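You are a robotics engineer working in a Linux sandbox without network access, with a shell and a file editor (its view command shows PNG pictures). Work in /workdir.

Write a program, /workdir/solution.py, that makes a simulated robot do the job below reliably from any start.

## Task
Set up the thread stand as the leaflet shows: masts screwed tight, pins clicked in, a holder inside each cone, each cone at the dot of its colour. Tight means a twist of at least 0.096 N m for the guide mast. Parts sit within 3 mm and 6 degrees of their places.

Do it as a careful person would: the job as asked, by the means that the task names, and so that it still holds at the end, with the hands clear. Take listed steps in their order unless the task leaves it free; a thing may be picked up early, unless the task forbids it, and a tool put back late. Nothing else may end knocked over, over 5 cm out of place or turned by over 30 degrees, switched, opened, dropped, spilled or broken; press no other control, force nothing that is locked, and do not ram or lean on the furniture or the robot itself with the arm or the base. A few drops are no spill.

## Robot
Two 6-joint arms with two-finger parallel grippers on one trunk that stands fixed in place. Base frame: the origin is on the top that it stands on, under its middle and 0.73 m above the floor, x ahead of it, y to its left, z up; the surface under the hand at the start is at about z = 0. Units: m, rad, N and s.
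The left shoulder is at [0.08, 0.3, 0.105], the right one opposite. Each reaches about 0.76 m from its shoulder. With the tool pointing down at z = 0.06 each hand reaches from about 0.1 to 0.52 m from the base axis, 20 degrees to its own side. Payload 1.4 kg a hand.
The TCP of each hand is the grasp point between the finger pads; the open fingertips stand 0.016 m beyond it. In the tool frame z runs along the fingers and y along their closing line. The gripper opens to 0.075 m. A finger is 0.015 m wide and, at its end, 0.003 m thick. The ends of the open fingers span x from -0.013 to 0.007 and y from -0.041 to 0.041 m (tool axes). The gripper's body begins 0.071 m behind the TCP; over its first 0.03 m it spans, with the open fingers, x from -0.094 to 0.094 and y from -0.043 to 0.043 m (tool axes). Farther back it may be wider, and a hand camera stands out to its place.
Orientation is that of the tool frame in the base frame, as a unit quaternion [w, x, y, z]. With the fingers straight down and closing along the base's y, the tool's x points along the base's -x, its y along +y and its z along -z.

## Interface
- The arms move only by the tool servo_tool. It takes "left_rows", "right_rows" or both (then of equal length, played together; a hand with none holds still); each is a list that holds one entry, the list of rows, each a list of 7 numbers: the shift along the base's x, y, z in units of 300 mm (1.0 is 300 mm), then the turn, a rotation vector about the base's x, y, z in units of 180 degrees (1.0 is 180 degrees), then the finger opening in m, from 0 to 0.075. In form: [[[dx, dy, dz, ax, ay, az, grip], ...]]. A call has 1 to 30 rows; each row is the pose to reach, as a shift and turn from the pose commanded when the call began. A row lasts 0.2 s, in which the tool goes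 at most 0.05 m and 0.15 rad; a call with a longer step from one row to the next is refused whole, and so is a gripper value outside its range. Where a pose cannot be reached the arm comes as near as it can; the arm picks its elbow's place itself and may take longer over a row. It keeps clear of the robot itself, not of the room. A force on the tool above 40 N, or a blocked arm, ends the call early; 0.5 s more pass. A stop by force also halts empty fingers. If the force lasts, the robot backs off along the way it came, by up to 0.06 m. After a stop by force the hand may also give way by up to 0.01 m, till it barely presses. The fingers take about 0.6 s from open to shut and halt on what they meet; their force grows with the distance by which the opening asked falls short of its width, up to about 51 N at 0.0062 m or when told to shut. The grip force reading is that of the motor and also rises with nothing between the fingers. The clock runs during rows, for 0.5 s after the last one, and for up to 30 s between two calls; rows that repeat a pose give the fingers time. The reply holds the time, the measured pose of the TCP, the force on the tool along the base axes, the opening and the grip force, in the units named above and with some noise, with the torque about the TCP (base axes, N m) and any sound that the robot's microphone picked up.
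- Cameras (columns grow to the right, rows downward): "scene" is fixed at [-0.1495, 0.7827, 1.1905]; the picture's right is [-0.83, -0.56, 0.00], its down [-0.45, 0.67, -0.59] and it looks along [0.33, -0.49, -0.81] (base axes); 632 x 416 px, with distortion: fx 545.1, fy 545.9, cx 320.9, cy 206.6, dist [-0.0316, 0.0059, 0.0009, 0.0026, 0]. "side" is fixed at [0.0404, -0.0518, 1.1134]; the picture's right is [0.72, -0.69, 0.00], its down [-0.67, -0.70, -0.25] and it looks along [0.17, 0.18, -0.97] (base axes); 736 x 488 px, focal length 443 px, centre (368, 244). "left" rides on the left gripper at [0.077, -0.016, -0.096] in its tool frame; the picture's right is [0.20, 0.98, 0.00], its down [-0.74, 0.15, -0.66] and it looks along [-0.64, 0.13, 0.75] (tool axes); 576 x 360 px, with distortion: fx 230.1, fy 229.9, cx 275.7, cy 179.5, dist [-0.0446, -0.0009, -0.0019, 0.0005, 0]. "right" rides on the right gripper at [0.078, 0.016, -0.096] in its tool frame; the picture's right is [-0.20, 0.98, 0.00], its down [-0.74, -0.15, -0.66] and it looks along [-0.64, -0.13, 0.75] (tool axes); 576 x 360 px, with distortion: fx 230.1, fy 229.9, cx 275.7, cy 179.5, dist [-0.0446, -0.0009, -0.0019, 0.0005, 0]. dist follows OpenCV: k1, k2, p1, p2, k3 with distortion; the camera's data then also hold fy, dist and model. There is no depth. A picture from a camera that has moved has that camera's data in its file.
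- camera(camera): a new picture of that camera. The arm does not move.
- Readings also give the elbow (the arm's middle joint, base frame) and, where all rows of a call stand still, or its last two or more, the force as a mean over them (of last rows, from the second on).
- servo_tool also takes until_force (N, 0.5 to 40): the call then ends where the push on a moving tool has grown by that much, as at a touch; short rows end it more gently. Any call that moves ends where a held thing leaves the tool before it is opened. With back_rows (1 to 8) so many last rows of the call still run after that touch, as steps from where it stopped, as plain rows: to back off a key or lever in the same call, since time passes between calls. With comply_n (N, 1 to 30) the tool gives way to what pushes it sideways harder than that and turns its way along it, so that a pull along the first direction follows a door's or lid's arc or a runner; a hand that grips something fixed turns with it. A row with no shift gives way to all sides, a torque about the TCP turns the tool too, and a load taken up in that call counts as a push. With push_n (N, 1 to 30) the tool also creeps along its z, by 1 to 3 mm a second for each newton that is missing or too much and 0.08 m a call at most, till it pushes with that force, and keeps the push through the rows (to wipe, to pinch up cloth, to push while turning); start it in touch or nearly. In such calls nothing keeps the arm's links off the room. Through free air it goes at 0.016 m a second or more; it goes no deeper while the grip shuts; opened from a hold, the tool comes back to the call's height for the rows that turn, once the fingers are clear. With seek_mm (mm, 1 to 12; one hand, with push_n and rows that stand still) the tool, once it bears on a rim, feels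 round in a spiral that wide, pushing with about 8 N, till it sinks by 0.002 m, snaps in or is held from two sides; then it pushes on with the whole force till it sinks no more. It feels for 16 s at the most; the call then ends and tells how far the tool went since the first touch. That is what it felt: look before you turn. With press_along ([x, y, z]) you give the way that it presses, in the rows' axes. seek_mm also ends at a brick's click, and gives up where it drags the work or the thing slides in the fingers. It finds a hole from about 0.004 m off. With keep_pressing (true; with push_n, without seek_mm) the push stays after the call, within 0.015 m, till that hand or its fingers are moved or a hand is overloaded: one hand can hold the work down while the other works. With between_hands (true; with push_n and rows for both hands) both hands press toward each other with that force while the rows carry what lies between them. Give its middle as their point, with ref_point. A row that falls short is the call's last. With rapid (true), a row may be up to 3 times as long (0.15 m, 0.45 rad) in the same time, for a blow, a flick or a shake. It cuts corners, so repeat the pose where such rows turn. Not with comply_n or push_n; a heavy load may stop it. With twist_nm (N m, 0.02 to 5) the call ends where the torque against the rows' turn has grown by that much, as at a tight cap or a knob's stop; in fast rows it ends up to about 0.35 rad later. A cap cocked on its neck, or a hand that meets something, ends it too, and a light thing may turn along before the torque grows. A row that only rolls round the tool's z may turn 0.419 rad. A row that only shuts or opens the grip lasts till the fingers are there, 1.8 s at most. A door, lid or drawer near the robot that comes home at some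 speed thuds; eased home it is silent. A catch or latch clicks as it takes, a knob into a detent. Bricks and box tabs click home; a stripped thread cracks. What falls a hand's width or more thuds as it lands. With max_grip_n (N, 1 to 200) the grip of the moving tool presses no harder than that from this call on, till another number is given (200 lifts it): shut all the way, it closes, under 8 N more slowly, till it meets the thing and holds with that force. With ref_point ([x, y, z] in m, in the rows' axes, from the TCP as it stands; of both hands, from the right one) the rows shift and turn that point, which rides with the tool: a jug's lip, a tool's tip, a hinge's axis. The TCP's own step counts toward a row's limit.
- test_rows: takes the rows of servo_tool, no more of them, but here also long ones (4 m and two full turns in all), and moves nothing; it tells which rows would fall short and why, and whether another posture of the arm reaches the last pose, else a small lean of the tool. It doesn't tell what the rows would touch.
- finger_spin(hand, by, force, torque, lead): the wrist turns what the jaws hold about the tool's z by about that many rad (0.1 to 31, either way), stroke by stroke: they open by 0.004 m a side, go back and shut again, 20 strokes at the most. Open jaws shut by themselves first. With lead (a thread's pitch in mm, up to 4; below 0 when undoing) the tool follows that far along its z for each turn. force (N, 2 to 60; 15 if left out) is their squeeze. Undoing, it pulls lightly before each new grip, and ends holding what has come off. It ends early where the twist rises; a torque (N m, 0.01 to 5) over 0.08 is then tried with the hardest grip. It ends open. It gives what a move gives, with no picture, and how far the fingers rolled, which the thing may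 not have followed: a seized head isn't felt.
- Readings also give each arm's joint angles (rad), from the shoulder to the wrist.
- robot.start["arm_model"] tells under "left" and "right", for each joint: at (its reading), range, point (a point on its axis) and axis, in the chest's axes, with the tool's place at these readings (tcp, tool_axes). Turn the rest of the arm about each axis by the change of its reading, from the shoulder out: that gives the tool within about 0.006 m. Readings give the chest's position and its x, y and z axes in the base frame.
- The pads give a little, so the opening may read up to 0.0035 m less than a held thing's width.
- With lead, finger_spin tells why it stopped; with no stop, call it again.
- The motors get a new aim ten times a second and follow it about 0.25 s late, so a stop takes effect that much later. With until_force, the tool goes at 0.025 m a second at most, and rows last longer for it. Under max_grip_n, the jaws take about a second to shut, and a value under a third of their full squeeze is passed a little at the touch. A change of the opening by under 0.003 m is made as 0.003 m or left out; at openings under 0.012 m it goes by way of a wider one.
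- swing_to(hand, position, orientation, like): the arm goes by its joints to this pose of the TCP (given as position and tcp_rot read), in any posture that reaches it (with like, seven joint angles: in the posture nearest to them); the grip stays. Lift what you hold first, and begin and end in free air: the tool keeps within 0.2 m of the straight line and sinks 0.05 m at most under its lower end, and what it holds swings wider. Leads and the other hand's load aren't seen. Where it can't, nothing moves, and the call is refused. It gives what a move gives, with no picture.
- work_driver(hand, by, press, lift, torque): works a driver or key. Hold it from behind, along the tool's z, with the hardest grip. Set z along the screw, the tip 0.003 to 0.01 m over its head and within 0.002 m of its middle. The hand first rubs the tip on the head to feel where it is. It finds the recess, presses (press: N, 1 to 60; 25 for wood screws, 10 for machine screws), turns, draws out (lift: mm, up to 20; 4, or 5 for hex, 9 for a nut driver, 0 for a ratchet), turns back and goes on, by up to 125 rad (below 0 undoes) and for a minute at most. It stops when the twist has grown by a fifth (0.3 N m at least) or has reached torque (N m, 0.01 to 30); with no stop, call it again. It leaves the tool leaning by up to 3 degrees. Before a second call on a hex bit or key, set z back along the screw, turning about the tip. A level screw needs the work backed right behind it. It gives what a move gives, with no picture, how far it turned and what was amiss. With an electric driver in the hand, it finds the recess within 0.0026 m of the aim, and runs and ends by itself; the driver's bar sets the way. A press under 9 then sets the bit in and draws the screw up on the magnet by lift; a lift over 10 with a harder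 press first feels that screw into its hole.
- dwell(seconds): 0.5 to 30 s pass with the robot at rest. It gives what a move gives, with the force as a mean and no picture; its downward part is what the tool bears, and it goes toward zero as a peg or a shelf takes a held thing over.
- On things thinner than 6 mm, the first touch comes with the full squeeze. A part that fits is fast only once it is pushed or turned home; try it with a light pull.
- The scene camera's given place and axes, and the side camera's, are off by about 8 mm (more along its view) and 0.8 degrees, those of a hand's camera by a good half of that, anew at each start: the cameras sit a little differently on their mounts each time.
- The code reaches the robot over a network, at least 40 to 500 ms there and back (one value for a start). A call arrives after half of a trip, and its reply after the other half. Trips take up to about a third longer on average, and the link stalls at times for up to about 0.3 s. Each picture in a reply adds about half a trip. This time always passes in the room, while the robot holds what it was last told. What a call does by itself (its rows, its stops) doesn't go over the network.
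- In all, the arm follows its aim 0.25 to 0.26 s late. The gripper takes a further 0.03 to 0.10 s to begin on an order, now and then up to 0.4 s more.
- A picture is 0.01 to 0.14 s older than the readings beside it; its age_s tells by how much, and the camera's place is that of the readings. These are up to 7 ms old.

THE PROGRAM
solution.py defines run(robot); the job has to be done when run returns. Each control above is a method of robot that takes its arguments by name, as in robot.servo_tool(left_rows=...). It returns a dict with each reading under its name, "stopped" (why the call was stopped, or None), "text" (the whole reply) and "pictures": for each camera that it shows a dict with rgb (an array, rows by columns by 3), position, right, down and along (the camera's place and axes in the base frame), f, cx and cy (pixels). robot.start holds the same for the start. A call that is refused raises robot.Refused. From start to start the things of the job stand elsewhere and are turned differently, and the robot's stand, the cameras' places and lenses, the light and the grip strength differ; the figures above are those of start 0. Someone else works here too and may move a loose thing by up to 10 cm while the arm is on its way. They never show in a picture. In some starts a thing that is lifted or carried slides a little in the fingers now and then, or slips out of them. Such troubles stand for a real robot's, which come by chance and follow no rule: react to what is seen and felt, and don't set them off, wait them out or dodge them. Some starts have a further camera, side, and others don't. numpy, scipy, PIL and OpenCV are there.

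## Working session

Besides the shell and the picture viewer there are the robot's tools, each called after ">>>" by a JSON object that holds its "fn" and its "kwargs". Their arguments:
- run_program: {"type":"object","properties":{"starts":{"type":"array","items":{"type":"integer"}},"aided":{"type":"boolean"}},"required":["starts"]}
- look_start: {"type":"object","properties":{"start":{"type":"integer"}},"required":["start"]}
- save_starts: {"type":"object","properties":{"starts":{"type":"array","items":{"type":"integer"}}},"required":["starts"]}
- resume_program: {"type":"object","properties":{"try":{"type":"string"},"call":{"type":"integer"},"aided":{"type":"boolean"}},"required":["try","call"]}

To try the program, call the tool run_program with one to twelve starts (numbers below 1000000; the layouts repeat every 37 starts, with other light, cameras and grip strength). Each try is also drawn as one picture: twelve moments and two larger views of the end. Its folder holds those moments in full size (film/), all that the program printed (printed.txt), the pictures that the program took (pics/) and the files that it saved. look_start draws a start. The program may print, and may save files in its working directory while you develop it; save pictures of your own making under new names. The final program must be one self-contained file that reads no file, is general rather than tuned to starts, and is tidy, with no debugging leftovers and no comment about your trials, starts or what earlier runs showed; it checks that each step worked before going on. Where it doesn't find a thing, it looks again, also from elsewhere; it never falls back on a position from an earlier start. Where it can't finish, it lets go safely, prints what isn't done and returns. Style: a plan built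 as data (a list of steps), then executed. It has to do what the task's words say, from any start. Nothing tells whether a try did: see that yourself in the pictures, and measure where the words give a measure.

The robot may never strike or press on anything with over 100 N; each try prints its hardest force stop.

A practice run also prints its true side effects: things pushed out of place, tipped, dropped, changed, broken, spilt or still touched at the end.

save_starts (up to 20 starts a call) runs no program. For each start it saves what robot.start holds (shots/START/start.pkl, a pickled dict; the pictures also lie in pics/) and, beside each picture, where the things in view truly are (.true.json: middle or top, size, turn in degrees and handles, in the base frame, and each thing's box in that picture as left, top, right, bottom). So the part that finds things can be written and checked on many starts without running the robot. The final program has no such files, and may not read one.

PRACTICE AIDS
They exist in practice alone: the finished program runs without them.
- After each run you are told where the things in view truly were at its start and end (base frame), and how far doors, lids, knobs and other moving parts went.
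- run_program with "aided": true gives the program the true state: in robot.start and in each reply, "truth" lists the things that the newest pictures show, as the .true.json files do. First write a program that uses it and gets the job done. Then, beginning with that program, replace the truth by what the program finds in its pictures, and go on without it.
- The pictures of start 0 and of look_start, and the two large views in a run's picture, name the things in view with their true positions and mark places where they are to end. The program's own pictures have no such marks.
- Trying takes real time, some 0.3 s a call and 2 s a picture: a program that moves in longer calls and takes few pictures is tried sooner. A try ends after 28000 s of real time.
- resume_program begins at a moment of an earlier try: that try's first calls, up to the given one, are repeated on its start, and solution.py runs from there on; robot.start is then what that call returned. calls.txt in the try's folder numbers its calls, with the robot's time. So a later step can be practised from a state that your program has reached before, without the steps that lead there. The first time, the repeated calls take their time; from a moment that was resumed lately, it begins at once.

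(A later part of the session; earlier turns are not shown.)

```bash
cd /workdir && cat src/g_arm.py src/l_job.py src/j_stock.py
```

```text
# ---------------------------------------------------------------- moving an arm

FRICTION_LAG = np.array([5, 12, 14, 12, 10, 11]) * 1e-3
STIFFNESS = np.array([80, 80, 80, 10, 10, 5])
ROW_SHIFT, ROW_TURN = 0.045, 0.14


def blend(start, end, parts):
    """Poses at these parts of the straight way from start to end."""
    return nudge(start, twist(start, end) * np.asarray(parts)[:, None])


class Arm:
    """One arm, moved in terms of where its hand truly is."""

    def __init__(self, robot, hand, eyes):
        self.robot, self.hand, self.eyes, self.locator = robot, hand, eyes, eyes.locator
        self.stance = Stance(posture(hand, read_pose(robot.start, hand)), np.zeros(6))
        self.aim, self.aim_known = self.stance.q, False
        self.lags, self.lags_seen = np.tile(FRICTION_LAG, (2, 1)), np.zeros((2, 6))
        self.grip, self.bias, self.load_at = OPEN, np.zeros(6), 0 * Z
        self.rest, self.held, self.in_hand = self.stance.q, None, None
        self.way_out, self.clear_level, self.width, self.heard_click = None, None, OPEN, False
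        self.read(robot.start)

    @property
    def joints(self):
        return self.locator.true_joints(self.hand, self.stance)

    @property
    def tool(self):
        return self.tool_at(self.joints)

    def tool_at(self, joints):
        return self.locator.base(self.hand) @ forward(self.hand, joints)

    def solve(self, tools):
        return posture(self.hand, inverse(self.locator.base(self.hand)) @ tools)

    def counted(self, joints):
        """What the motors count in these postures."""
        return joints - self.locator.joint_error(self.hand, Stance(joints, np.zeros(6), self.stance.load))

    def room(self, joints):
        """How far postures are from the limits, both truly and as the motors count."""
        return np.minimum(joint_room(joints), joint_room(self.counted(joints)))

    def lag(self, heading):
        """By how much each joint trails its aim when it goes that way."""
        return heading * np.where(heading > 0, *self.lags)

    def learn_lag(self, travelled):
        """Note how far the joints that have just moved freely were left behind."""
        behind = (self.aim - self.bias - self.stance.q) * np.sign(travelled)
        telling = (np.outer([1, -1], travelled) > 0.012) & (abs(behind - FRICTION_LAG) < 0.018)
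        self.lags_seen += telling
        self.lags += telling * (behind - self.lags) / np.minimum(self.lags_seen + 2, 10)

    def take(self, part, in_hand):
        """Note what the hand holds, and its pose in the tool's frame."""
        self.held, self.in_hand, self.width = part, in_hand, self.stance.opening
        self.stance.load, self.load_at = (part.shape.mass, carry(in_hand, part.shape.middle)) if part else (0.0, 0 * Z)

    def has_hold(self):
        return self.stance.opening > self.held.shape.frusta[:, 2].min() * 0.8

    def check_hold(self):
        """Bring the pose of what is held up to date. A tapered part that slides lets the fingers close further."""
        part = self.held
        if not part:
            return
        if self.has_hold() and part.shape in (HOLDER, CONE):
            slide = part.shape.level_of(self.stance.opening) - part.shape.level_of(self.width)
            if slide > 2 * MM:
                self.take(part, self.in_hand @ frame(-slide * Z))
        part.pose = self.tool @ self.in_hand
        if not self.has_hold():
            raise Trouble(f"the {part.shape.name} has slipped out of the fingers")

    def read(self, reply):
        self.reply = reply
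        self.heard_click |= any("heard" in line and ("snap" in line or "click" in line) for line in reply["text"].splitlines())
        self.stance.opening = reply[self.hand + "_grip_width"]
        self.note(read_pose(reply, self.hand))
        return reply

    def note(self, pose):
        """Take in the tool's pose as the motors count it."""
        q = posture(self.hand, pose)
        pull = (self.aim - self.bias if self.aim_known else 2 * q - self.stance.q) - q
        self.stance.q, self.stance.heading = q, np.where(abs(pull) > 0.003, np.sign(pull), self.stance.heading)
        if not self.aim_known:
            self.aim = q + self.bias + self.lag(self.stance.heading)

    def send(self, aims, grip=None, **options):
        """Command these joint angles as rows, as many calls as it takes."""
        self.grip = self.grip if grip is None else float(np.clip(grip, 0, OPEN))
        poses, stride = [forward(self.hand, self.aim)], 3 if options.get("rapid") else 1
        for pose in forward(self.hand, aims):
            step = twist(poses[-1], pose)
            count = int(max(length(step[:3]) / ROW_SHIFT, length(step[3:]) / ROW_TURN) / stride) + 1
            poses.extend(blend(poses[-1], pose, np.arange(1, count + 1) / count))
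        for first in range(0, len(poses) - 1, 30):
            part = np.array(poses[first + 1:first + 31])
            rows = np.c_[twist(poses[first], part) / ([0.3] * 3 + [np.pi] * 3), np.full(len(part), self.grip)]
            try:
                reply = self.robot.servo_tool(**{self.hand + "_rows": [rows.tolist()]}, **options)
            except self.robot.Refused as refusal:
                raise Trouble(f"the {self.hand} arm refused a move: {refusal}") from None
            self.aim = posture(self.hand, part[-1])
            short = bool(reply["stopped"]) or "out of reach" in reply["text"]
            if short or {"push_n", "comply_n"} & set(options):
                self.aim_known = False
            self.read(reply)
            if short:
                break
        return self.reply

    def hold(self, rows, grip=None, **options):
        return self.send(np.tile(self.aim, (rows, 1)), grip, **options)

    def anchor(self):
        """Command the present pose outright, so that it is known what later rows start from."""
        if self.aim_known:
            return
        pose = forward(self.hand, self.aim)
        *xyz, w = Rotation.from_matrix(pose[:3, :3]).as_quat().tolist()
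        try:
            reply = self.robot.swing_to(hand=self.hand, position=pose[:3, 3].tolist(), orientation=[w, *xyz],
                                        like=list(self.reply[self.hand + "_joint angles"]))
        except self.robot.Refused:
            return
        self.aim_known = not reply["stopped"]
        self.read(reply)

    def strain(self, joints, force, point):
        """How far the soft joints have to be led for a point of the hand to exert a force."""
        frames = self.locator.links(self.hand, joints)
        levers = joint_twists(frames, carry(frames[..., 6, :, :], point))[..., :3, :]
        return (np.asarray(force, float)[..., None] * levers).sum(-2) / STIFFNESS

    def follow(self, path, rest=0, free=False, force=0 * Z, point=0 * Z, **options):
        """Go through true postures, a row each, while point pushes with force.

        Each joint is led by the lag that friction gives it and by what the load bends it.
        rest: rows of standing still at the end. free: nothing is touched on the way.
        """
        if not joint_room(np.asarray(path)).min() > -0.6:
            raise Trouble(f"the {self.hand} hand cannot reach that far")
        here, heading = self.joints, self.stance.heading
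        lead, aims = np.clip(self.aim - self.bias - self.stance.q, -1.8 * FRICTION_LAG, 1.8 * FRICTION_LAG), []
        for joints in path:
            going = abs(joints - here) > 0.0015
            way = np.where(going, np.sign(joints - here), heading)
            lead = np.where(going, self.lag(way), lead)
            here, heading = np.where(going, joints, here), way
            stance = Stance(joints - self.locator.joint_error(self.hand, self.stance), heading, self.stance.load)
            aims.append(joints - self.locator.joint_error(self.hand, stance) + lead)
        bias = self.strain(path, Z * 9.81 * self.stance.load, self.load_at) + self.strain(path, force, point)
        aims = np.clip(aims + bias, LOWEST, HIGHEST)
        start, self.bias = self.stance.q, bias[-1]
        reply = self.send(np.r_[aims, np.tile(aims[-1], (rest, 1))], **options)
        if free and self.aim_known:
            self.learn_lag(self.stance.q - start)
        return reply

    def glide(self, goal, pace=0.012, **options):
        """Take the hand straight to a pose, by pace metres a row."""
        step = twist(self.tool, goal)
        count = int(max(length(step[:3]) / pace, length(step[3:]) / 0.08)) + 1
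        path = self.solve(blend(self.tool, goal, np.arange(1, count + 1) / count))
        if joint_room(path).min() < -0.1:
            raise Trouble(f"the {self.hand} hand cannot reach that far")
        return self.follow(path, **options)

    def miss(self, goal, point):
        """By how much a point of the hand is off its goal; a tilt counts as 3 cm a radian."""
        shift = (carry(self.tool, point) - carry(goal, point)) * [1, 1, 0.6]
        return np.hypot(length(shift), 0.03 * length(twist(self.tool, goal)[3:]))

    def settle(self, goal, tolerance, point=np.zeros(3), tries=6):
        """Nudge the joints until a point of the hand is within tolerance of its place at goal."""
        for _ in range(tries):
            if self.miss(goal, point) < tolerance:
                break
            frames = self.locator.links(self.hand, self.joints)
            levers = joint_twists(frames, carry(frames[6], point)) * np.c_[[1, 1, 0.6, 0.03, 0.03, 0.03]]
            wanted = levers @ (self.solve(goal) - self.joints)
            options = []
            for chosen in itertools.product((0, 1), repeat=6):
                step = np.linalg.lstsq(np.r_[levers * chosen, 0.01 * np.eye(6)], np.r_[wanted, np.zeros(6)], rcond=None)[0]
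                jerk = length(levers.T) * chosen * np.where(step * self.stance.heading > 0, 0.002, 0.003)
                if any(chosen):
                    options.append((length(levers @ step - wanted) ** 2 + jerk @ jerk, step.tolist()))
            step = np.array(min(options)[1])
            behind = (self.aim - self.bias - self.stance.q) * np.sign(step)
            lead = np.where(behind > 0.6 * abs(self.lag(np.sign(step))), behind * np.sign(step), self.lag(np.sign(step)))
            self.send([np.where(abs(step) > 1e-4, self.stance.q + self.bias + step + lead, self.aim)] * 2)
        return self.miss(goal, point)


# ---------------------------------------------------------------- the job

ATTEMPTS, PASSES = 6, 2


class Job(Fitter):
    def __init__(self, robot):
        super().__init__(robot)
        self.order = {}

    def seat(self, shape, rank):
        """Seats are filled from the far side toward the supply, so that the near ones can serve for handing over."""
        if shape not in self.order:
            supply = np.mean([part.middle for part in self.parts(shape)] or [0 * Z], 0)
            self.order[shape] = sorted(SEATS[shape], key=lambda seat: -length(seat.now(self.locator)[:3, 3] - supply))
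        return self.order[shape][rank]

    def in_place(self, shape, seat):
        return any(part.seat is seat and part.fastened and part.sureness for part in self.parts(shape))

    def borne(self, shape, seat):
        """Whether what a part goes on is in its place."""
        if shape is BAR:
            return all(self.in_place(MAST, stud) for stud in SEATS[MAST])
        under = {HOLDER: PIN, CONE: HOLDER}.get(shape)
        return not under or self.in_place(under, SEATS[under][SEATS[shape].index(seat)])

    def choose(self, shape, seat, attempt):
        colour = self.eyes.dot_colours[SEATS[CONE].index(seat)] if shape is CONE else None
        if [shape, colour] in self.given_up and attempt % 3 == 1:
            self.given_up.remove([shape, colour])
            self.take_stock()
        parts = [part for part in self.parts(shape, colour) if not part.fastened or part.seat is seat]
        begun = [part for part in parts if part.seat is seat or any(arm.held is part for arm in self.arms.values())]
        if not parts:
            raise Trouble(f"no {shape.name} for this seat is found")
        parts.sort(key=lambda part: (not part.seat, length(part.middle - seat.now(self.locator)[:3, 3])))
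        return (begun or parts[attempt // 2 % len(parts):])[0]

    def take_up(self, part, seat):
        """Pick a part up for the next leg of its way to a seat."""
        leg, views = self.planner.first_leg(part, seat), []
        if not part.mouth:
            views = self.inspect(part, [leg.arm])
            if not views:
                raise Trouble(f"the {part.shape.name} is no longer where it was")
            leg = self.planner.first_leg(part, seat)
        self.pick(leg.arm, part, leg.grip, views)
        return leg

    def bring(self, part, seat, afresh):
        """Take a part to its seat, by way of other places if need be. Gives the arm that holds it there.

        afresh: if it is still held from an earlier attempt, it is set down and gripped anew.
        """
        for _ in range(5):
            held = [Leg(arm, None, [] if afresh else [seat]) for arm in self.arms.values() if arm.held is part]
            leg = held[0] if held else self.take_up(part, seat)
            place = self.put(leg.arm, leg.places and leg.places + self.planner.free_seats(part.shape))
            if place is seat:
                return leg.arm
            self.release(leg.arm, place)
        raise Trouble(f"the {part.shape.name} gets no nearer to its seat")

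    def install(self, attempt, shape, rank):
        seat = self.seat(shape, rank)
        if self.in_place(shape, seat):
            return
        if not self.borne(shape, seat):
            raise Trouble(f"what the {shape.name} goes on is not in its place")
        part = self.choose(shape, seat, attempt)
        if not (shape is MAST and part.seat is seat):
            arm = self.bring(part, seat, shape in (HOLDER, CONE) or attempt == ATTEMPTS // 2)
            clicked = shape is PIN and self.click(arm)
            self.release(arm, seat, FASTENING_TRAVEL * clicked)
            self.look(arm)
            if shape is PIN and not clicked:
                raise Trouble("the pin does not click")
        if shape is MAST:
            self.screw(part)
        part.fastened = True
        if not part.sureness:
            raise Trouble(f"the {shape.name} does not show in its seat")

    def recover(self):
        """Get the hands out of tight places, and bring what is known up to date."""
        for arm in self.arms.values():
            if arm.held and not arm.has_hold():
                part = arm.held
                arm.take(None, None)
                self.lose(part)
            if not arm.held and arm.stance.opening < 0.028:
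                arm.hold(1, 0.04)
            self.withdraw(arm)
        if not any(arm.held for arm in self.arms.values()):
            self.take_stock()

    def find_things(self, attempt):
        if not self.world.mat_known:
            self.raise_hands()
            self.get_bearings()
            self.survey()

    def look_over(self, attempt):
        """See that the cones and the bar are still in their places."""
        seated = [part for part in self.parts(CONE) + self.parts(BAR) if part.seat]
        if seated:
            targets = np.array([part.middle for part in seated])[:, None]
            list(self.tour(self.arms.values(), targets, np.ones(len(targets)), 0.26, 3))
        self.take_stock()

    def clear_hands(self, attempt):
        for arm in self.arms.values():
            self.park(arm)

    def carry_out(self, step):
        for attempt in range(ATTEMPTS):
            try:
                if self.world.mat_known:
                    self.recover()
                step.action(self, attempt, *step.details)
                return True
            except Trouble as trouble:
                print(f"{step.words}: {trouble}")
        for arm in self.arms.values():
            if arm.held:
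                with contextlib.suppress(Trouble):
                    self.let_go(arm)
        return False

    def work_through(self, plan):
        """Carry out the steps in their order. Gives those that are not done."""
        undone = []
        for number, step in enumerate(plan):
            if not self.carry_out(step):
                undone.append(step)
                if step.vital:
                    return undone + plan[number + 1:]
        return [step for step in plan if step in undone or step.details and not self.in_place(step.details[0], self.seat(*step.details))]


@dataclass
class Step:
    """vital: no later step can be done without it."""
    words: str
    action: object
    details: tuple = ()
    vital: bool = False


PLAN = [Step("find the base plate and the parts", Job.find_things, vital=True),
        *(Step(f"{words} ({rank + 1} of {len(SEATS[shape])})", Job.install, (shape, rank))
          for shape, words in ((MAST, "screw a mast tight"), (PIN, "click a pin in"), (HOLDER, "put a holder on its pin"),
                               (CONE, "put a cone at its dot"), (BAR, "put the guide bar on the masts"))
          for rank in range(len(SEATS[shape]))),
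        Step("look the stand over", Job.look_over),
        Step("take the hands clear", Job.clear_hands)]


def run(robot):
    job = Job(robot)
    for _ in range(PASSES):
        undone = job.work_through(PLAN)
        if not undone:
            break
    print("Not done: " + "; ".join(step.words for step in undone) if undone else "The thread stand is set up.")
# ---------------------------------------------------------------- keeping track of the parts

SURE = 0.55
TABLE_LOW, TABLE_HIGH = np.array([-0.42, -0.64]), np.array([0.37, 0.57])


class Stock(Scout):
    """Finds the parts, and finds them again when they have been moved or have slipped."""

    def __init__(self, robot):
        super().__init__(robot)
        self.finder = Finder(self.world, self.chance)
        self.lost_at, self.given_up = None, []

    def parts(self, shape, colour=None):
        return [part for part in self.world.parts if part.shape is shape and colour in (None, part.colour)]

    def lacking(self):
        kit = [(BAR, None, 1), (RACK, WOOD, 1), *((CONE, colour, 1) for colour in self.eyes.dot_colours),
               (HOLDER, None, 5), (MAST, None, 2), (PIN, None, 5)]
        counts = [count - len(self.parts(*kind)) - self.given_up.count(kind) for *kind, count in kit]
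        return [(shape, colour, count) for (shape, colour, _), count in zip(kit, counts) if count > 0]

    def table_cells(self, pitch):
        axes = (np.arange(low, high, pitch) for low, high in zip(TABLE_LOW, TABLE_HIGH))
        return carry(self.locator.mat, lattice(*axes, [-MAT_TOP]))

    def explore(self, count):
        """Look at those places on the table that the pictures so far show least.

        What is lacking is expected near where it was lost, or else near others of its kind.
        """
        locator, cells = self.locator, self.table_cells(0.04) + 0.02 * Z
        cells = cells[self.world.obstacles(None, self.world.parts, parked=True).distance(cells + 0.02 * Z) > 0]
        if self.lost_at is None:
            weights = np.exp(-length(np.maximum(abs(carry(inverse(locator.mat), cells)[:, :2]) - MAT_HALF, 0)) / 0.2)
            weights *= ~within(locator.plate, PLATE_HALF, cells)
            kin = [part.middle for shape, _, _ in self.lacking() for part in self.parts(shape)] if self.world.parts else []
            if kin:
                weights *= 0.1 + np.exp(-length(cells[:, None] - kin).min(1) / 0.15)
        else:
            weights = np.exp(-length((cells - self.lost_at)[:, :2]) / 0.08)
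        for view in self.views:
            weights *= 1 - 0.8 * view.sees(cells) * np.clip((0.5 - length(cells - view.eye)) / 0.15, 0, 1)
        list(self.tour(self.arms.values(), cells[:, None], weights + 1e-9, 0.32, count))

    def survey(self):
        self.explore(4)
        self.locator.centre_mat(self.views)
        self.explore(4)
        self.locator.centre_mat(self.views)
        self.world.mat_known = True
        for view in self.views:
            self.world.note_leaflet(view)
        self.take_stock()
        self.lid = TALLEST_LOOSE
        for arm in self.arms.values():
            self.choose_rest(arm)

    def search(self, views, shape, colour, around=None, reach=0.0, instead=None):
        """Parts of a kind in these views that are not known yet, all over the table or around a place."""
        pitch = {CONE: 8, BAR: 5, RACK: 6}.get(shape, 4) * MM / (2 if 0 < reach < 0.05 else 1)
        if around is None:
            cells = self.table_cells(pitch)
            if shape not in (CONE, HOLDER) and self.lost_at is None:
                cells = cells[within(self.locator.mat, MAT_HALF, cells) & ~within(self.locator.plate, PLATE_HALF, cells)]
        else:
            cells = around * [1, 1, 0] + lattice(span(reach, pitch), span(reach, pitch), [0])
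        room = self.world.obstacles(None, (instead,), parked=True)
        cells = cells[room.distance(cells + Z * (self.locator.floor(cells)[:, None] + 6 * MM)) > min(7.5 * MM, 0.8 * shape.radius(0))]
        taken = [part for part in self.world.parts if part is not instead]
        return self.finder.search(views, shape, colour, cells, taken, self.lost_at is not None)

    def on_seats(self, shape, colour):
        """Parts of a kind that have dropped right into a seat."""
        parts = [Part(shape, seat.now(self.locator), colour, seat.mouth, seat, seat.pose)
                 for seat in SEATS.get(shape, ()) if all(part.seat is not seat for part in self.world.parts)]
        for part in parts:
            part.sureness = self.finder.fit(self.views, part, 3 * MM)
        return [part for part in parts if part.sureness > 0.45]

    def add(self, part):
        self.world.parts.append(part)
        part.origin, part.trusted = Place(part.pose), part.sureness >= SURE and self.lost_at is None
        for view in self.views:
            view.hide_behind(rod_beads(part.rods()))
        if part.shape is MAST and part.upright and not part.seat:
            part.mouth = 16 * MM
            self.world.fittings.append([*part.foot, *(part.foot + Z * part.mouth), 5 * MM, 5 * MM])
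        if part.shape is BAR and self.lost_at is None:
            self.world.fittings += [[*carry(part.pose, [x, -0.014, -0.008]), *carry(part.pose, [x, 0.014, -0.008]), 0.009, 0.009]
                                    for x in (-0.1, 0.1)]
        if part.shape is RACK:
            for hole in carry(part.pose, RACK_HOLES):
                self.add(Part(PIN, frame(hole), mouth=RACK.height, sureness=SURE))

    def lose(self, part):
        """Strike a part from the list. If it had been there, the pictures so far show it where it no longer is."""
        self.world.parts.remove(part)
        if part.trusted:
            self.views, self.lost_at = [], part.middle

    def take_stock(self, rounds=7):
        """Look until every part is known for sure, or has to be given up."""
        for wider in range(rounds):
            for shape, colour, _ in self.lacking():
                count = sum(count for *kind, count in self.lacking() if kind == [shape, colour])
                if count and self.views and (shape is not PIN or self.lost_at is not None):
                    found = self.search(self.views, shape, colour, self.lost_at if shape in RODS else None, 0.14 + 0.05 * wider)
                    found += self.on_seats(shape, colour) if self.lost_at is not None else []
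                    for part in sorted(found, key=lambda part: -part.sureness)[:count]:
                        self.add(part)
            for part in [part for part in self.world.parts if not part.trusted or not part.sureness]:
                self.inspect(part, self.arms.values())
            if not self.lacking():
                return
            self.explore(3)
        self.given_up += [[shape, colour] for shape, colour, count in self.lacking() for _ in range(count)]

    def inspect(self, part, arms):
        """Find a part anew from near by. Gives the views; none, if it isn't there and has been struck off."""
        points = rod_beads(part.rods())[:, :3]
        targets = (points[[0, len(points) // 2, -1], None] + circle(4) * part.shape.radius(0)).reshape(1, -1, 3)
        views, least = [], 1 + (part.shape is not CONE and part.shape is not HOLDER or not part.upright)
        for view in self.tour(arms, targets, [1], self.lid + 0.11 + 0.3 * length(points[0] - points[-1]), least + 2):
            views.append(view)
            if len(views) >= least and self.refind(part, views):
                part.sureness, part.trusted = 1, True
                return views
        self.lose(part)
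        return []

    def refind(self, part, views):
        if part.mouth or part.shape in (BAR, RACK):
            trial = copy.copy(part)
            found = [trial] if self.finder.fit(views, trial, 3 * MM) > 0.36 else []
        else:
            found = self.search(views, part.shape, part.colour, part.middle, 0.024, part)
            found = [other for other in found if other.sureness > 0.42]
        if found:
            part.pose, part.local, part.propped = found[0].pose, found[0].local, found[0].propped
        return bool(found)

    def look(self, arm):
        """Take a picture, and put in doubt what it should show but doesn't."""
        view = super().look(arm)
        for part in self.world.parts:
            covered = part.shape is HOLDER and any(length(cone.foot - part.foot) < 0.02 for cone in self.parts(CONE))
            if part.shape in (CONE, HOLDER, BAR) and not covered and part is not arm.held and length(part.middle - view.eye) < 0.33:
                good, in_sight, whole = support([view], part.signs, part.colour, part.pose[None], 3)[:, 0]
                if in_sight > max(40, 0.6 * whole) and good < 0.15 * in_sight:
                    part.sureness = 0
        return view
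```

```bash
cd /workdir && cat src/f_plan.py src/i_look.py
```

```text
# ---------------------------------------------------------------- keeping clear

def finger_spheres():
    rows = []
    for z in np.array([14.5, 8, 0, -9, -19, -30, -42, -55]) * MM:
        front, back, thick = (np.interp(-z, -FINGER[:, 0], column) for column in FINGER.T[1:])
        radius = thick / 2
        rows.append(beads([front - radius, radius, z], [back + 0.6 * radius, radius, z], radius, 1.6 * radius + 3 * MM))
    return np.concatenate(rows)


def part_spheres(shape):
    if shape is BAR:
        return rod_beads(shape.rods())
    spheres = []
    for low, high, wide, narrow in shape.frusta:
        if wide < 9 * MM:
            spheres.append(beads(Z * (low + wide), Z * (high - wide), wide, 9 * MM))
            continue
        for z in np.linspace(low + 4 * MM, high - 4 * MM, int((high - low) / 0.022) + 2):
            spheres.append(np.c_[circle(8) * (shape.radius(z) - 3 * MM) + Z * z, np.full(8, 4 * MM)])
    return np.concatenate(spheres)


FINGER_SPHERES = finger_spheres()
PALM_SPHERES = np.concatenate([beads([-0.081, y, -0.075], [-0.008, y, -0.075], 0.016, 0.025) for y in span(0.031, 0.031)]
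                              + [beads([-0.044, 0, -0.11], [-0.044, 0, -0.17], 0.033)])
# The links as rods: the frame that carries them, their ends and their radius.
LINK_RODS = ((1, 0.1 * Z, UPPER_ARM * Z, 0.046), (2, FOREARM * Z, FOREARM, 0.04), (3, 0 * Z, -WRIST * Z, 0.045),
             (4, 0 * X, 0.055 * X, 0.036))


def hand_spheres(hand, opening):
    finger = FINGER_SPHERES + [0, opening / 2, 0, 0]
    lens = np.array([0.086, -0.018 * HANDS[hand], -0.11])
    return np.concatenate([finger, finger * [1, -1, 1, 1], PALM_SPHERES, [[*lens, 0.022]],
                           beads([-0.01, 0, -0.125], lens + [-0.02, 0, -0.008], 0.014, 0.02)])


def arm_rods(frames):
    """An arm with its hand as rods, with room to spare."""
    hand = ((6, [-0.044, 0, -0.19], [-0.044, 0, -0.06], 0.07), (6, [-0.02, 0, -0.06], [-0.01, 0, 0.016], 0.055),
            (6, [0, 0, -0.115], [0.1, 0, -0.115], 0.035))
    rods = []
    for link, start, end, radius in LINK_RODS + hand:
        start, end = carry(frames[link], start), carry(frames[link], end)
        cap = unit(end - start) * radius * (link < 6)
        rods.append([*(start - cap), *(end + cap), radius, radius])
    return rods


def box(pose, low, high):
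    """A box as its middle's pose and its half size."""
    low, high = np.asarray(low, float), np.asarray(high, float)
    return pose @ frame((low + high) / 2), (high - low) / 2


class Obstacles:
    """Rods (two ends, two radii) and boxes."""

    def __init__(self, rods, boxes):
        rods = np.array(rods, np.float32)
        self.start, self.size = rods[:, :3], length(rods[:, 3:6] - rods[:, :3])
        self.way, self.wide, self.taper = unit(rods[:, 3:6] - rods[:, :3]), rods[:, 6], rods[:, 7] - rods[:, 6]
        into = inverse(np.array([pose for pose, _ in boxes])).astype(np.float32)
        self.box_axes = np.transpose(into[:, :3, :3], (1, 0, 2)).reshape(-1, 3)
        self.box_shift = into[:, :3, 3].T.reshape(-1, 1)
        self.box_half = np.array([half for _, half in boxes], np.float32).T.reshape(-1, 1)

    def distance(self, points):
        flat = points.reshape(-1, 3).astype(np.float32).T
        along = self.way @ flat - dot(self.start, self.way)[:, None]
        square = (flat * flat).sum(0) - 2 * self.start @ flat + dot(self.start, self.start)[:, None]
        near = np.clip(along, 0, self.size[:, None])
        aside = np.sqrt(np.maximum(square - along * along, 0)) - self.wide[:, None] - near * (self.taper / self.size)[:, None]
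        rods = (np.maximum(aside, 0) ** 2 + (along - near) ** 2).min(0)
        outside = np.maximum(abs(self.box_axes @ flat + self.box_shift) - self.box_half, 0) ** 2
        boxes = outside.reshape(3, -1, flat.shape[1]).sum(0).min(0)
        return np.sqrt(np.minimum(rods, boxes)).reshape(points.shape[:-1])


def trunk(hand):
    """The fixed parts of the robot, and the room that it keeps round the foot of this arm."""
    root = arm_root(hand) * [1, 1, 0]
    rods = [[0, 0, 0, 0, 0, 0.048, 0.052, 0.052], [0, 0, 0, 0, 0, 0.1, 0.033, 0.033], [0, 0, 0.1, -0.162, 0, 0.555, 0.02, 0.02],
            [*root, *(root + 0.115 * Z), 0.061, 0.061]]
    return Obstacles(rods, [box(frame(root), [-0.042, -0.103, 0], [0.042, 0.103, 0.056])])


class Room:
    """The room that one arm has, with its fingers so far open and perhaps a part in them.

    The hand is to stay above the level lid.
    """

    def __init__(self, arm, obstacles, opening, shape=None, in_hand=None, lid=-1.0):
        self.arm, self.obstacles, self.trunk, self.lid = arm, obstacles, trunk(arm.hand), lid
        spheres = hand_spheres(arm.hand, opening)
        spheres[2 * len(FINGER_SPHERES):, 3] += 3 * MM
        if shape is not None:
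            held = part_spheres(shape)
            spheres = np.r_[spheres, np.c_[carry(in_hand, held[:, :3]), held[:, 3]]]
        arm_bodies = [(link, beads(start, end, radius)) for link, start, end, radius in LINK_RODS]
        self.bodies = arm_bodies + [(6, spheres)]
        self.outer_bodies = arm_bodies[2:] + [(6, hand_spheres(arm.hand, OPEN))]

    @staticmethod
    def spheres(bodies, frames):
        return (np.concatenate([carry(frames[:, link], spheres[:, :3]) for link, spheres in bodies], 1),
                np.concatenate([spheres[:, 3] for _, spheres in bodies]))

    def own_gaps(self, postures):
        """The gaps to the robot itself, which goes by what its motors count."""
        frames = links(self.arm.hand, self.arm.counted(postures))
        points, radii = self.spheres(self.outer_bodies, frames)
        upper = carry(inverse(frames[:, 1]), points)
        upper[..., 2] -= np.clip(upper[..., 2], 0, UPPER_ARM)
        return (np.minimum(self.trunk.distance(points), length(upper) - 0.035) - radii).min(1)

    def gaps(self, postures):
        """For each posture: the least gap between the arm and anything else, and its height over the lid."""
        gaps = [np.zeros((0, 2))]
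        for first in range(0, len(postures), 48):
            batch = postures[first:first + 48]
            points, radii = self.spheres(self.bodies, self.arm.locator.links(self.arm.hand, batch))
            over = (points[..., 2] - radii)[:, len(self.bodies[0][1]):].min(1) - self.lid
            gaps.append(np.c_[np.minimum((self.obstacles.distance(points) - radii).min(1), self.own_gaps(batch) - 2 * MM), over])
        return np.concatenate(gaps)

    def clearance(self, postures):
        return self.gaps(postures).min(1)

    def route(self, start, goal, margin=0.015):
        """Postures from start to goal that keep the margin; near both ends less will do."""
        ends = np.array([start, goal])
        least = self.gaps(ends) - [2 * MM, 0.02]

        def clear(postures):
            near = least + [0.08, 0.14] * abs(postures[:, None] - ends).max(2)[..., None]
            return (self.gaps(postures) >= np.minimum([margin, 0], near.min(1))).all(1)

        def leg(a, b):
            return np.linspace(a, b, int(length((b - a) * JOINT_SWEEP) / 0.012) + 2)

        if clear(leg(start, goal)).all():
            return ends
        chance = np.random.default_rng(0)
        for scatter in (0.15, 0.3, 0.5):
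            share = np.clip(chance.uniform(-0.4, 1.4, (260, 1)), 0, 1)
            nodes = start + share * (goal - start) + chance.normal(size=(260, 6)) * scatter * [0.7, 1, 1, 1.3, 1, 1.3]
            nodes -= chance.uniform(0, 2 * scatter, (260, 1)) * [0, 1, 0, 0, 0, 0]
            nodes = nodes[self.arm.room(nodes) > 0.03]
            nodes = np.r_[ends, nodes[clear(nodes)][:70]]
            costs = length((nodes[:, None] - nodes) * JOINT_SWEEP) + 0.03
            checked = set()
            for _ in range(400):
                total, before = dijkstra(costs, indices=0, return_predecessors=True)
                if np.isinf(total[1]):
                    break
                chain = [1]
                while chain[0]:
                    chain.insert(0, before[chain[0]])
                for a, b in zip(chain, chain[1:]):
                    if (a, b) not in checked and not clear(leg(nodes[a], nodes[b])).all():
                        costs[a, b] = costs[b, a] = 0
                        break
                    checked.add((a, b))
                else:
                    return nodes[chain]
        raise Trouble(f"the {self.arm.hand} arm finds no free way")


JOINT_SWEEP = np.array([0.45, 0.45, 0.4, 0.27, 0.22, 0.12])


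def eased(corners, pace=0.045):
    """Rows along a route that start and end gently, and slow down at its corners."""
    rows = []
    for a, b in zip(corners, corners[1:]):
        count = int(max(length((b - a) * JOINT_SWEEP) / pace, abs(b - a).max() / 0.12) * 1.25) + 2
        part = np.arange(1, count + 1) / count
        rows.append(a + (b - a) * (part + part * part * (3 - 2 * part))[:, None] / 2)
    return np.concatenate(rows)


STUD_HEIGHT = 0.014
# Levels are known better than places, so the hands may come this much nearer to what is under them.
GRAZE = 2.5 * MM
# Reckoned from the mat: the walls, and the leaflet, which may stand anywhere along the mat's far side.
WALLS = [([0.38, -2, 0], [1, 2, 2]), ([-2, -1, 0], [2, -0.65, 2])]
LEAFLET, LEAFLET_HALF = frame([0.19, 0, 0]) @ turn(1, 0.2), 0.21
LEAFLET_LINE, LEAFLET_SHIFTS = span(0.36, 6 * MM), span(0.12, 6 * MM)


class World:
    """What stands on the table, as far as it is known. Until the mat is found, the hands keep within bounds."""

    def __init__(self, locator, arms):
        self.locator, self.arms = locator, arms
        self.parts, self.fittings = [], []
        self.mat_known, self.leaflet_votes = False, 0 * LEAFLET_LINE
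        right = min(-0.46, arms["right"].tool[1, 3] - 0.13)
        self.bounds = [box(np.eye(4), [0.47, -2, 0], [1, 2, 2]), box(np.eye(4), [-2, -1, 0], [2, right, 2])]

    def note_leaflet(self, view):
        """Note where the picture shows the leaflet's white, and where the table's wood instead."""
        points = carry(self.locator.mat @ LEAFLET, np.outer(LEAFLET_LINE, Y) + 0.015 * Z)
        colours = np.log(sample(view.rgb, view.project(points)) + 1e-3)
        plain = view.sees(points) & (length(points - view.eye) < 0.45) & (colours.mean(1) > -1)
        white, wood = abs(chroma(colours)) < 0.15, abs(chroma(colours) / WOOD - 1.2) < 0.5
        self.leaflet_votes = np.clip(self.leaflet_votes + plain * (1.0 * white - wood), -2, 2)

    def leaflet(self):
        """The room that the leaflet may take up, by all that has been seen of it."""
        scores = (abs(LEAFLET_LINE - LEAFLET_SHIFTS[:, None]) < LEAFLET_HALF) @ np.sign(self.leaflet_votes)
        shifts, half = LEAFLET_SHIFTS[scores > scores.max() - 1.5], LEAFLET_HALF + 6 * MM
        return box(self.locator.mat @ LEAFLET, [0, shifts[0] - half, -0.1], [0.3, shifts[-1] + half, 0.3])

    def rods(self, hand, without=(), parked=False):
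        locator = self.locator
        rods = [[*stud, *(stud + Z * STUD_HEIGHT), 4 * MM, 4 * MM] for stud in carry(locator.plate, STUDS)]
        rods += [[*(arm_root(side) * [1, 1, 0]), *arm_root(side), 0.04, 0.04] for side in HANDS]
        rods += [[0, 0, 0, 0, 0, 0.05, 0.048, 0.048], [0, 0, 0.1, -0.162, 0, 0.555, 0.02, 0.02]]
        for other in self.arms.values():
            if other.hand != hand:
                rods += arm_rods(locator.links(other.hand, other.rest if parked else other.joints))
        return np.array(rods + self.fittings + [rod for part in self.parts if part not in without for rod in part.rods()])

    def obstacles(self, hand, without=(), parked=False):
        mat, plate = self.locator.mat, self.locator.plate
        boxes = [box(np.eye(4), [-2, -2, -1], [2, 2, -GRAZE])]
        boxes += [box(frame(arm_root(side) * [1, 1, 0]), [-0.041, -0.102, -0.1], [0.041, 0.102, 0.02]) for side in HANDS]
        if self.mat_known:
            boxes += [box(pose, np.r_[-half, -0.1], np.r_[half, -GRAZE]) for pose, half in ((mat, MAT_HALF), (plate, PLATE_HALF))]
            boxes += [self.leaflet()] + [box(mat, low, high) for low, high in WALLS]
        else:
            boxes += self.bounds
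        return Obstacles(self.rods(hand, without, parked), boxes)


# ---------------------------------------------------------------- getting about and looking

FOLDED = np.array([0, -0.55, 1.95, 1.2, 0, 0])
TALLEST, TALLEST_LOOSE = 0.18, 0.11
KEPT_VIEWS = 30


class Scout:
    """Takes the arms from place to place, and their cameras to where they see what is wanted."""

    def __init__(self, robot):
        self.robot = robot
        self.eyes = Eyes(robot.start)
        self.locator = self.eyes.locator
        self.arms = {hand: Arm(robot, hand, self.eyes) for hand in HANDS}
        self.world = World(self.locator, self.arms)
        self.chance = np.random.default_rng(0)
        self.views = []
        self.lid = TALLEST

    def room(self, arm):
        held = arm.held
        return Room(arm, self.world.obstacles(arm.hand, (held,)), arm.stance.opening, held and held.shape, arm.in_hand, self.lid)

    def withdraw(self, arm):
        """Take the hand out from among the parts: by the way, or up to the level, that was noted for that."""
        arm.anchor()
        way, level, arm.way_out, arm.clear_level = arm.way_out, arm.clear_level, None, None
        if way is not None:
            arm.glide(arm.tool @ way, 0.01)
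        elif level is not None and level > arm.tool[2, 3] + 2 * MM:
            arm.glide(moved(arm.tool, Z * (level - arm.tool[2, 3])), 0.01)
        arm.check_hold()

    def travel(self, arm, joints, alone=True):
        """Take an arm to a posture; alone: the other arm gets out of the way first."""
        for other in self.arms.values():
            if alone and other is not arm:
                self.park(other)
        self.withdraw(arm)
        reply = arm.follow(eased(self.room(arm).route(arm.joints, joints)), rest=1, free=True)
        arm.check_hold()
        if reply["stopped"] or abs(arm.joints - joints).max() > 0.12:
            raise Trouble(f"the {arm.hand} arm did not get through")

    def park(self, arm):
        if abs(arm.joints - arm.rest).max() > 0.15:
            self.travel(arm, arm.rest, alone=False)

    def choose_rest(self, arm):
        """Fold the arm and turn it outward as far as there is room."""
        postures = FOLDED + np.outer(np.linspace(1.4, 0, 8) * HANDS[arm.hand], np.eye(6)[0])
        gaps = Room(arm, self.world.obstacles(arm.hand), OPEN).clearance(postures)
        arm.rest = postures[np.argmax(np.minimum(gaps, 0.03))]

    def look(self, arm):
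        view = View(self.robot.camera(camera=arm.hand)["pictures"][arm.hand])
        arm.note(view.pose @ inverse(self.locator.mounts[arm.hand]))
        held = [carry(arm.in_hand, hull) for hull in arm.held.shape.hulls()] if arm.held else []
        spheres = rod_beads(self.world.rods(arm.hand, (arm.held,)))
        if self.eyes.take_in(view, arm.hand, arm.stance, spheres, held):
            self.views = self.views[-KEPT_VIEWS:] + [view]
            if self.world.mat_known:
                self.world.note_leaflet(view)
        for part in self.world.parts:
            if part.seat:
                part.pose = self.locator.plate @ part.local
        return view

    def sight(self, arm, cameras, targets, distance):
        """How well each camera sees each target, a target being points that all have to show."""
        lens = self.eyes.lens(arm.hand, arm.stance.opening)
        points = targets.reshape(-1, 3)
        local = carry(inverse(cameras), points)
        away = length(local)
        steep = (cameras[:, None, 2, 3] - points[:, 2]) / away
        quality = lens.sees(local) * np.clip(2.5 - 1.5 * away / distance, 0, 1) * np.clip(4 * steep - 1.2, 0, 1)
        return quality.reshape(len(cameras), *targets.shape[:2]).min(2)

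    def vantage(self, arm, targets, weights, distance, earlier):
        """The posture that shows most of the targets, away from earlier views, and its worth."""
        count, chance, mount = 8000, self.chance, self.locator.mount(arm.hand)
        middles = targets.mean(1)[chance.choice(len(targets), count, p=weights / weights.sum())]
        away = middles - arm_root(arm.hand)
        yaw, lean, roll = chance.uniform([-1.6, -0.5, -2], [1.6, 1.1, 2], (count, 3)).T
        tools = turn(2, np.arctan2(away[:, 1], away[:, 0]) + yaw) @ turn(1, -lean) @ turn(2, roll) @ turn(1, np.pi)
        rays = unit(chance.uniform([-0.7, -0.55, 1], [0.7, 0.05, 1], (count, 3))) * chance.uniform(0.7, 1.15, (count, 1))
        tools = moved(tools, middles - carry(tools, carry(mount, rays * distance)[:, None])[:, 0])
        postures = arm.solve(tools)
        usable = np.flatnonzero(arm.room(postures) > 0.06)[:900]
        postures, cameras = postures[usable], tools[usable] @ mount
        worth = self.sight(arm, cameras, targets, distance) @ weights
        for view in earlier:
            worth *= 1 - 0.9 * np.exp(-(length(cameras[:, :3, 3] - view.eye) / (0.45 * distance)) ** 2)
        worth /= 1 + 0.6 * length((postures - arm.joints) * JOINT_SWEEP)
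        room = Room(arm, self.world.obstacles(arm.hand, parked=True), arm.stance.opening, lid=self.lid)
        order = np.argsort(-worth)
        for first in range(0, len(order), 48):
            batch = order[first:first + 48]
            for best in batch[(room.gaps(postures[batch]) > [0.02, 0]).all(1)][:1]:
                return postures[best], worth[best]
        return None, 0

    def tour(self, arms, targets, weights, distance, most, fading=0.3, earlier=()):
        """Yield views of the targets; what has been seen counts less for the next one."""
        weights, views = np.array(weights, float), list(earlier)
        for _ in range(most):
            offers = {arm: self.vantage(arm, targets, weights, distance, views) for arm in arms}
            arm = max(offers, key=lambda arm: offers[arm][1])
            if not offers[arm][1]:
                return
            try:
                self.travel(arm, offers[arm][0])
            except Trouble:
                continue
            views.append(self.look(arm))
            weights *= 1 - (1 - fading) * self.sight(arm, views[-1].pose[None], targets, distance)[0]
            yield views[-1]

    def raise_hands(self):
        for arm in [arm for arm in self.arms.values() if arm.rest is not FOLDED]:
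            arm.anchor()
            start = forward(arm.hand, arm.rest)[:3, 3]
            inward = unit((arm_root(arm.hand) - start) * [1, 1, 0])
            arm.glide(leaning_tool(arm.hand, start + 0.06 * inward + 0.08 * Z, 0.35), 0.02)
            arm.rest = FOLDED

    def get_bearings(self):
        """Find the plate and the mat with both hands, and learn how the arms err."""
        for arm in self.arms.values():
            places = lattice(np.arange(0.16, 0.37, 0.04), span(0.3, 0.04), [PLATE_TOP])
            rows = places[:, None] + DOTS[::2, 1:2] * Y * 1.15
            if self.eyes.whites:
                rows = carry(self.locator.plate, DOTS)[:, None]
            for _ in self.tour([arm], rows, np.ones(len(rows)), 0.45, 16):
                if arm.hand in self.eyes.whites:
                    break
            else:
                raise Trouble(f"the {arm.hand} hand's camera does not find the base plate")
            spots = carry(self.locator.plate, lattice(span(0.06, 0.06), span(0.18, 0.045), [0]))[:, None]
            list(self.tour([arm], spots, np.ones(len(spots)), 0.32, 4, fading=0.6))
        if self.locator.mat is None:
            raise Trouble("the mat is not found")
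```

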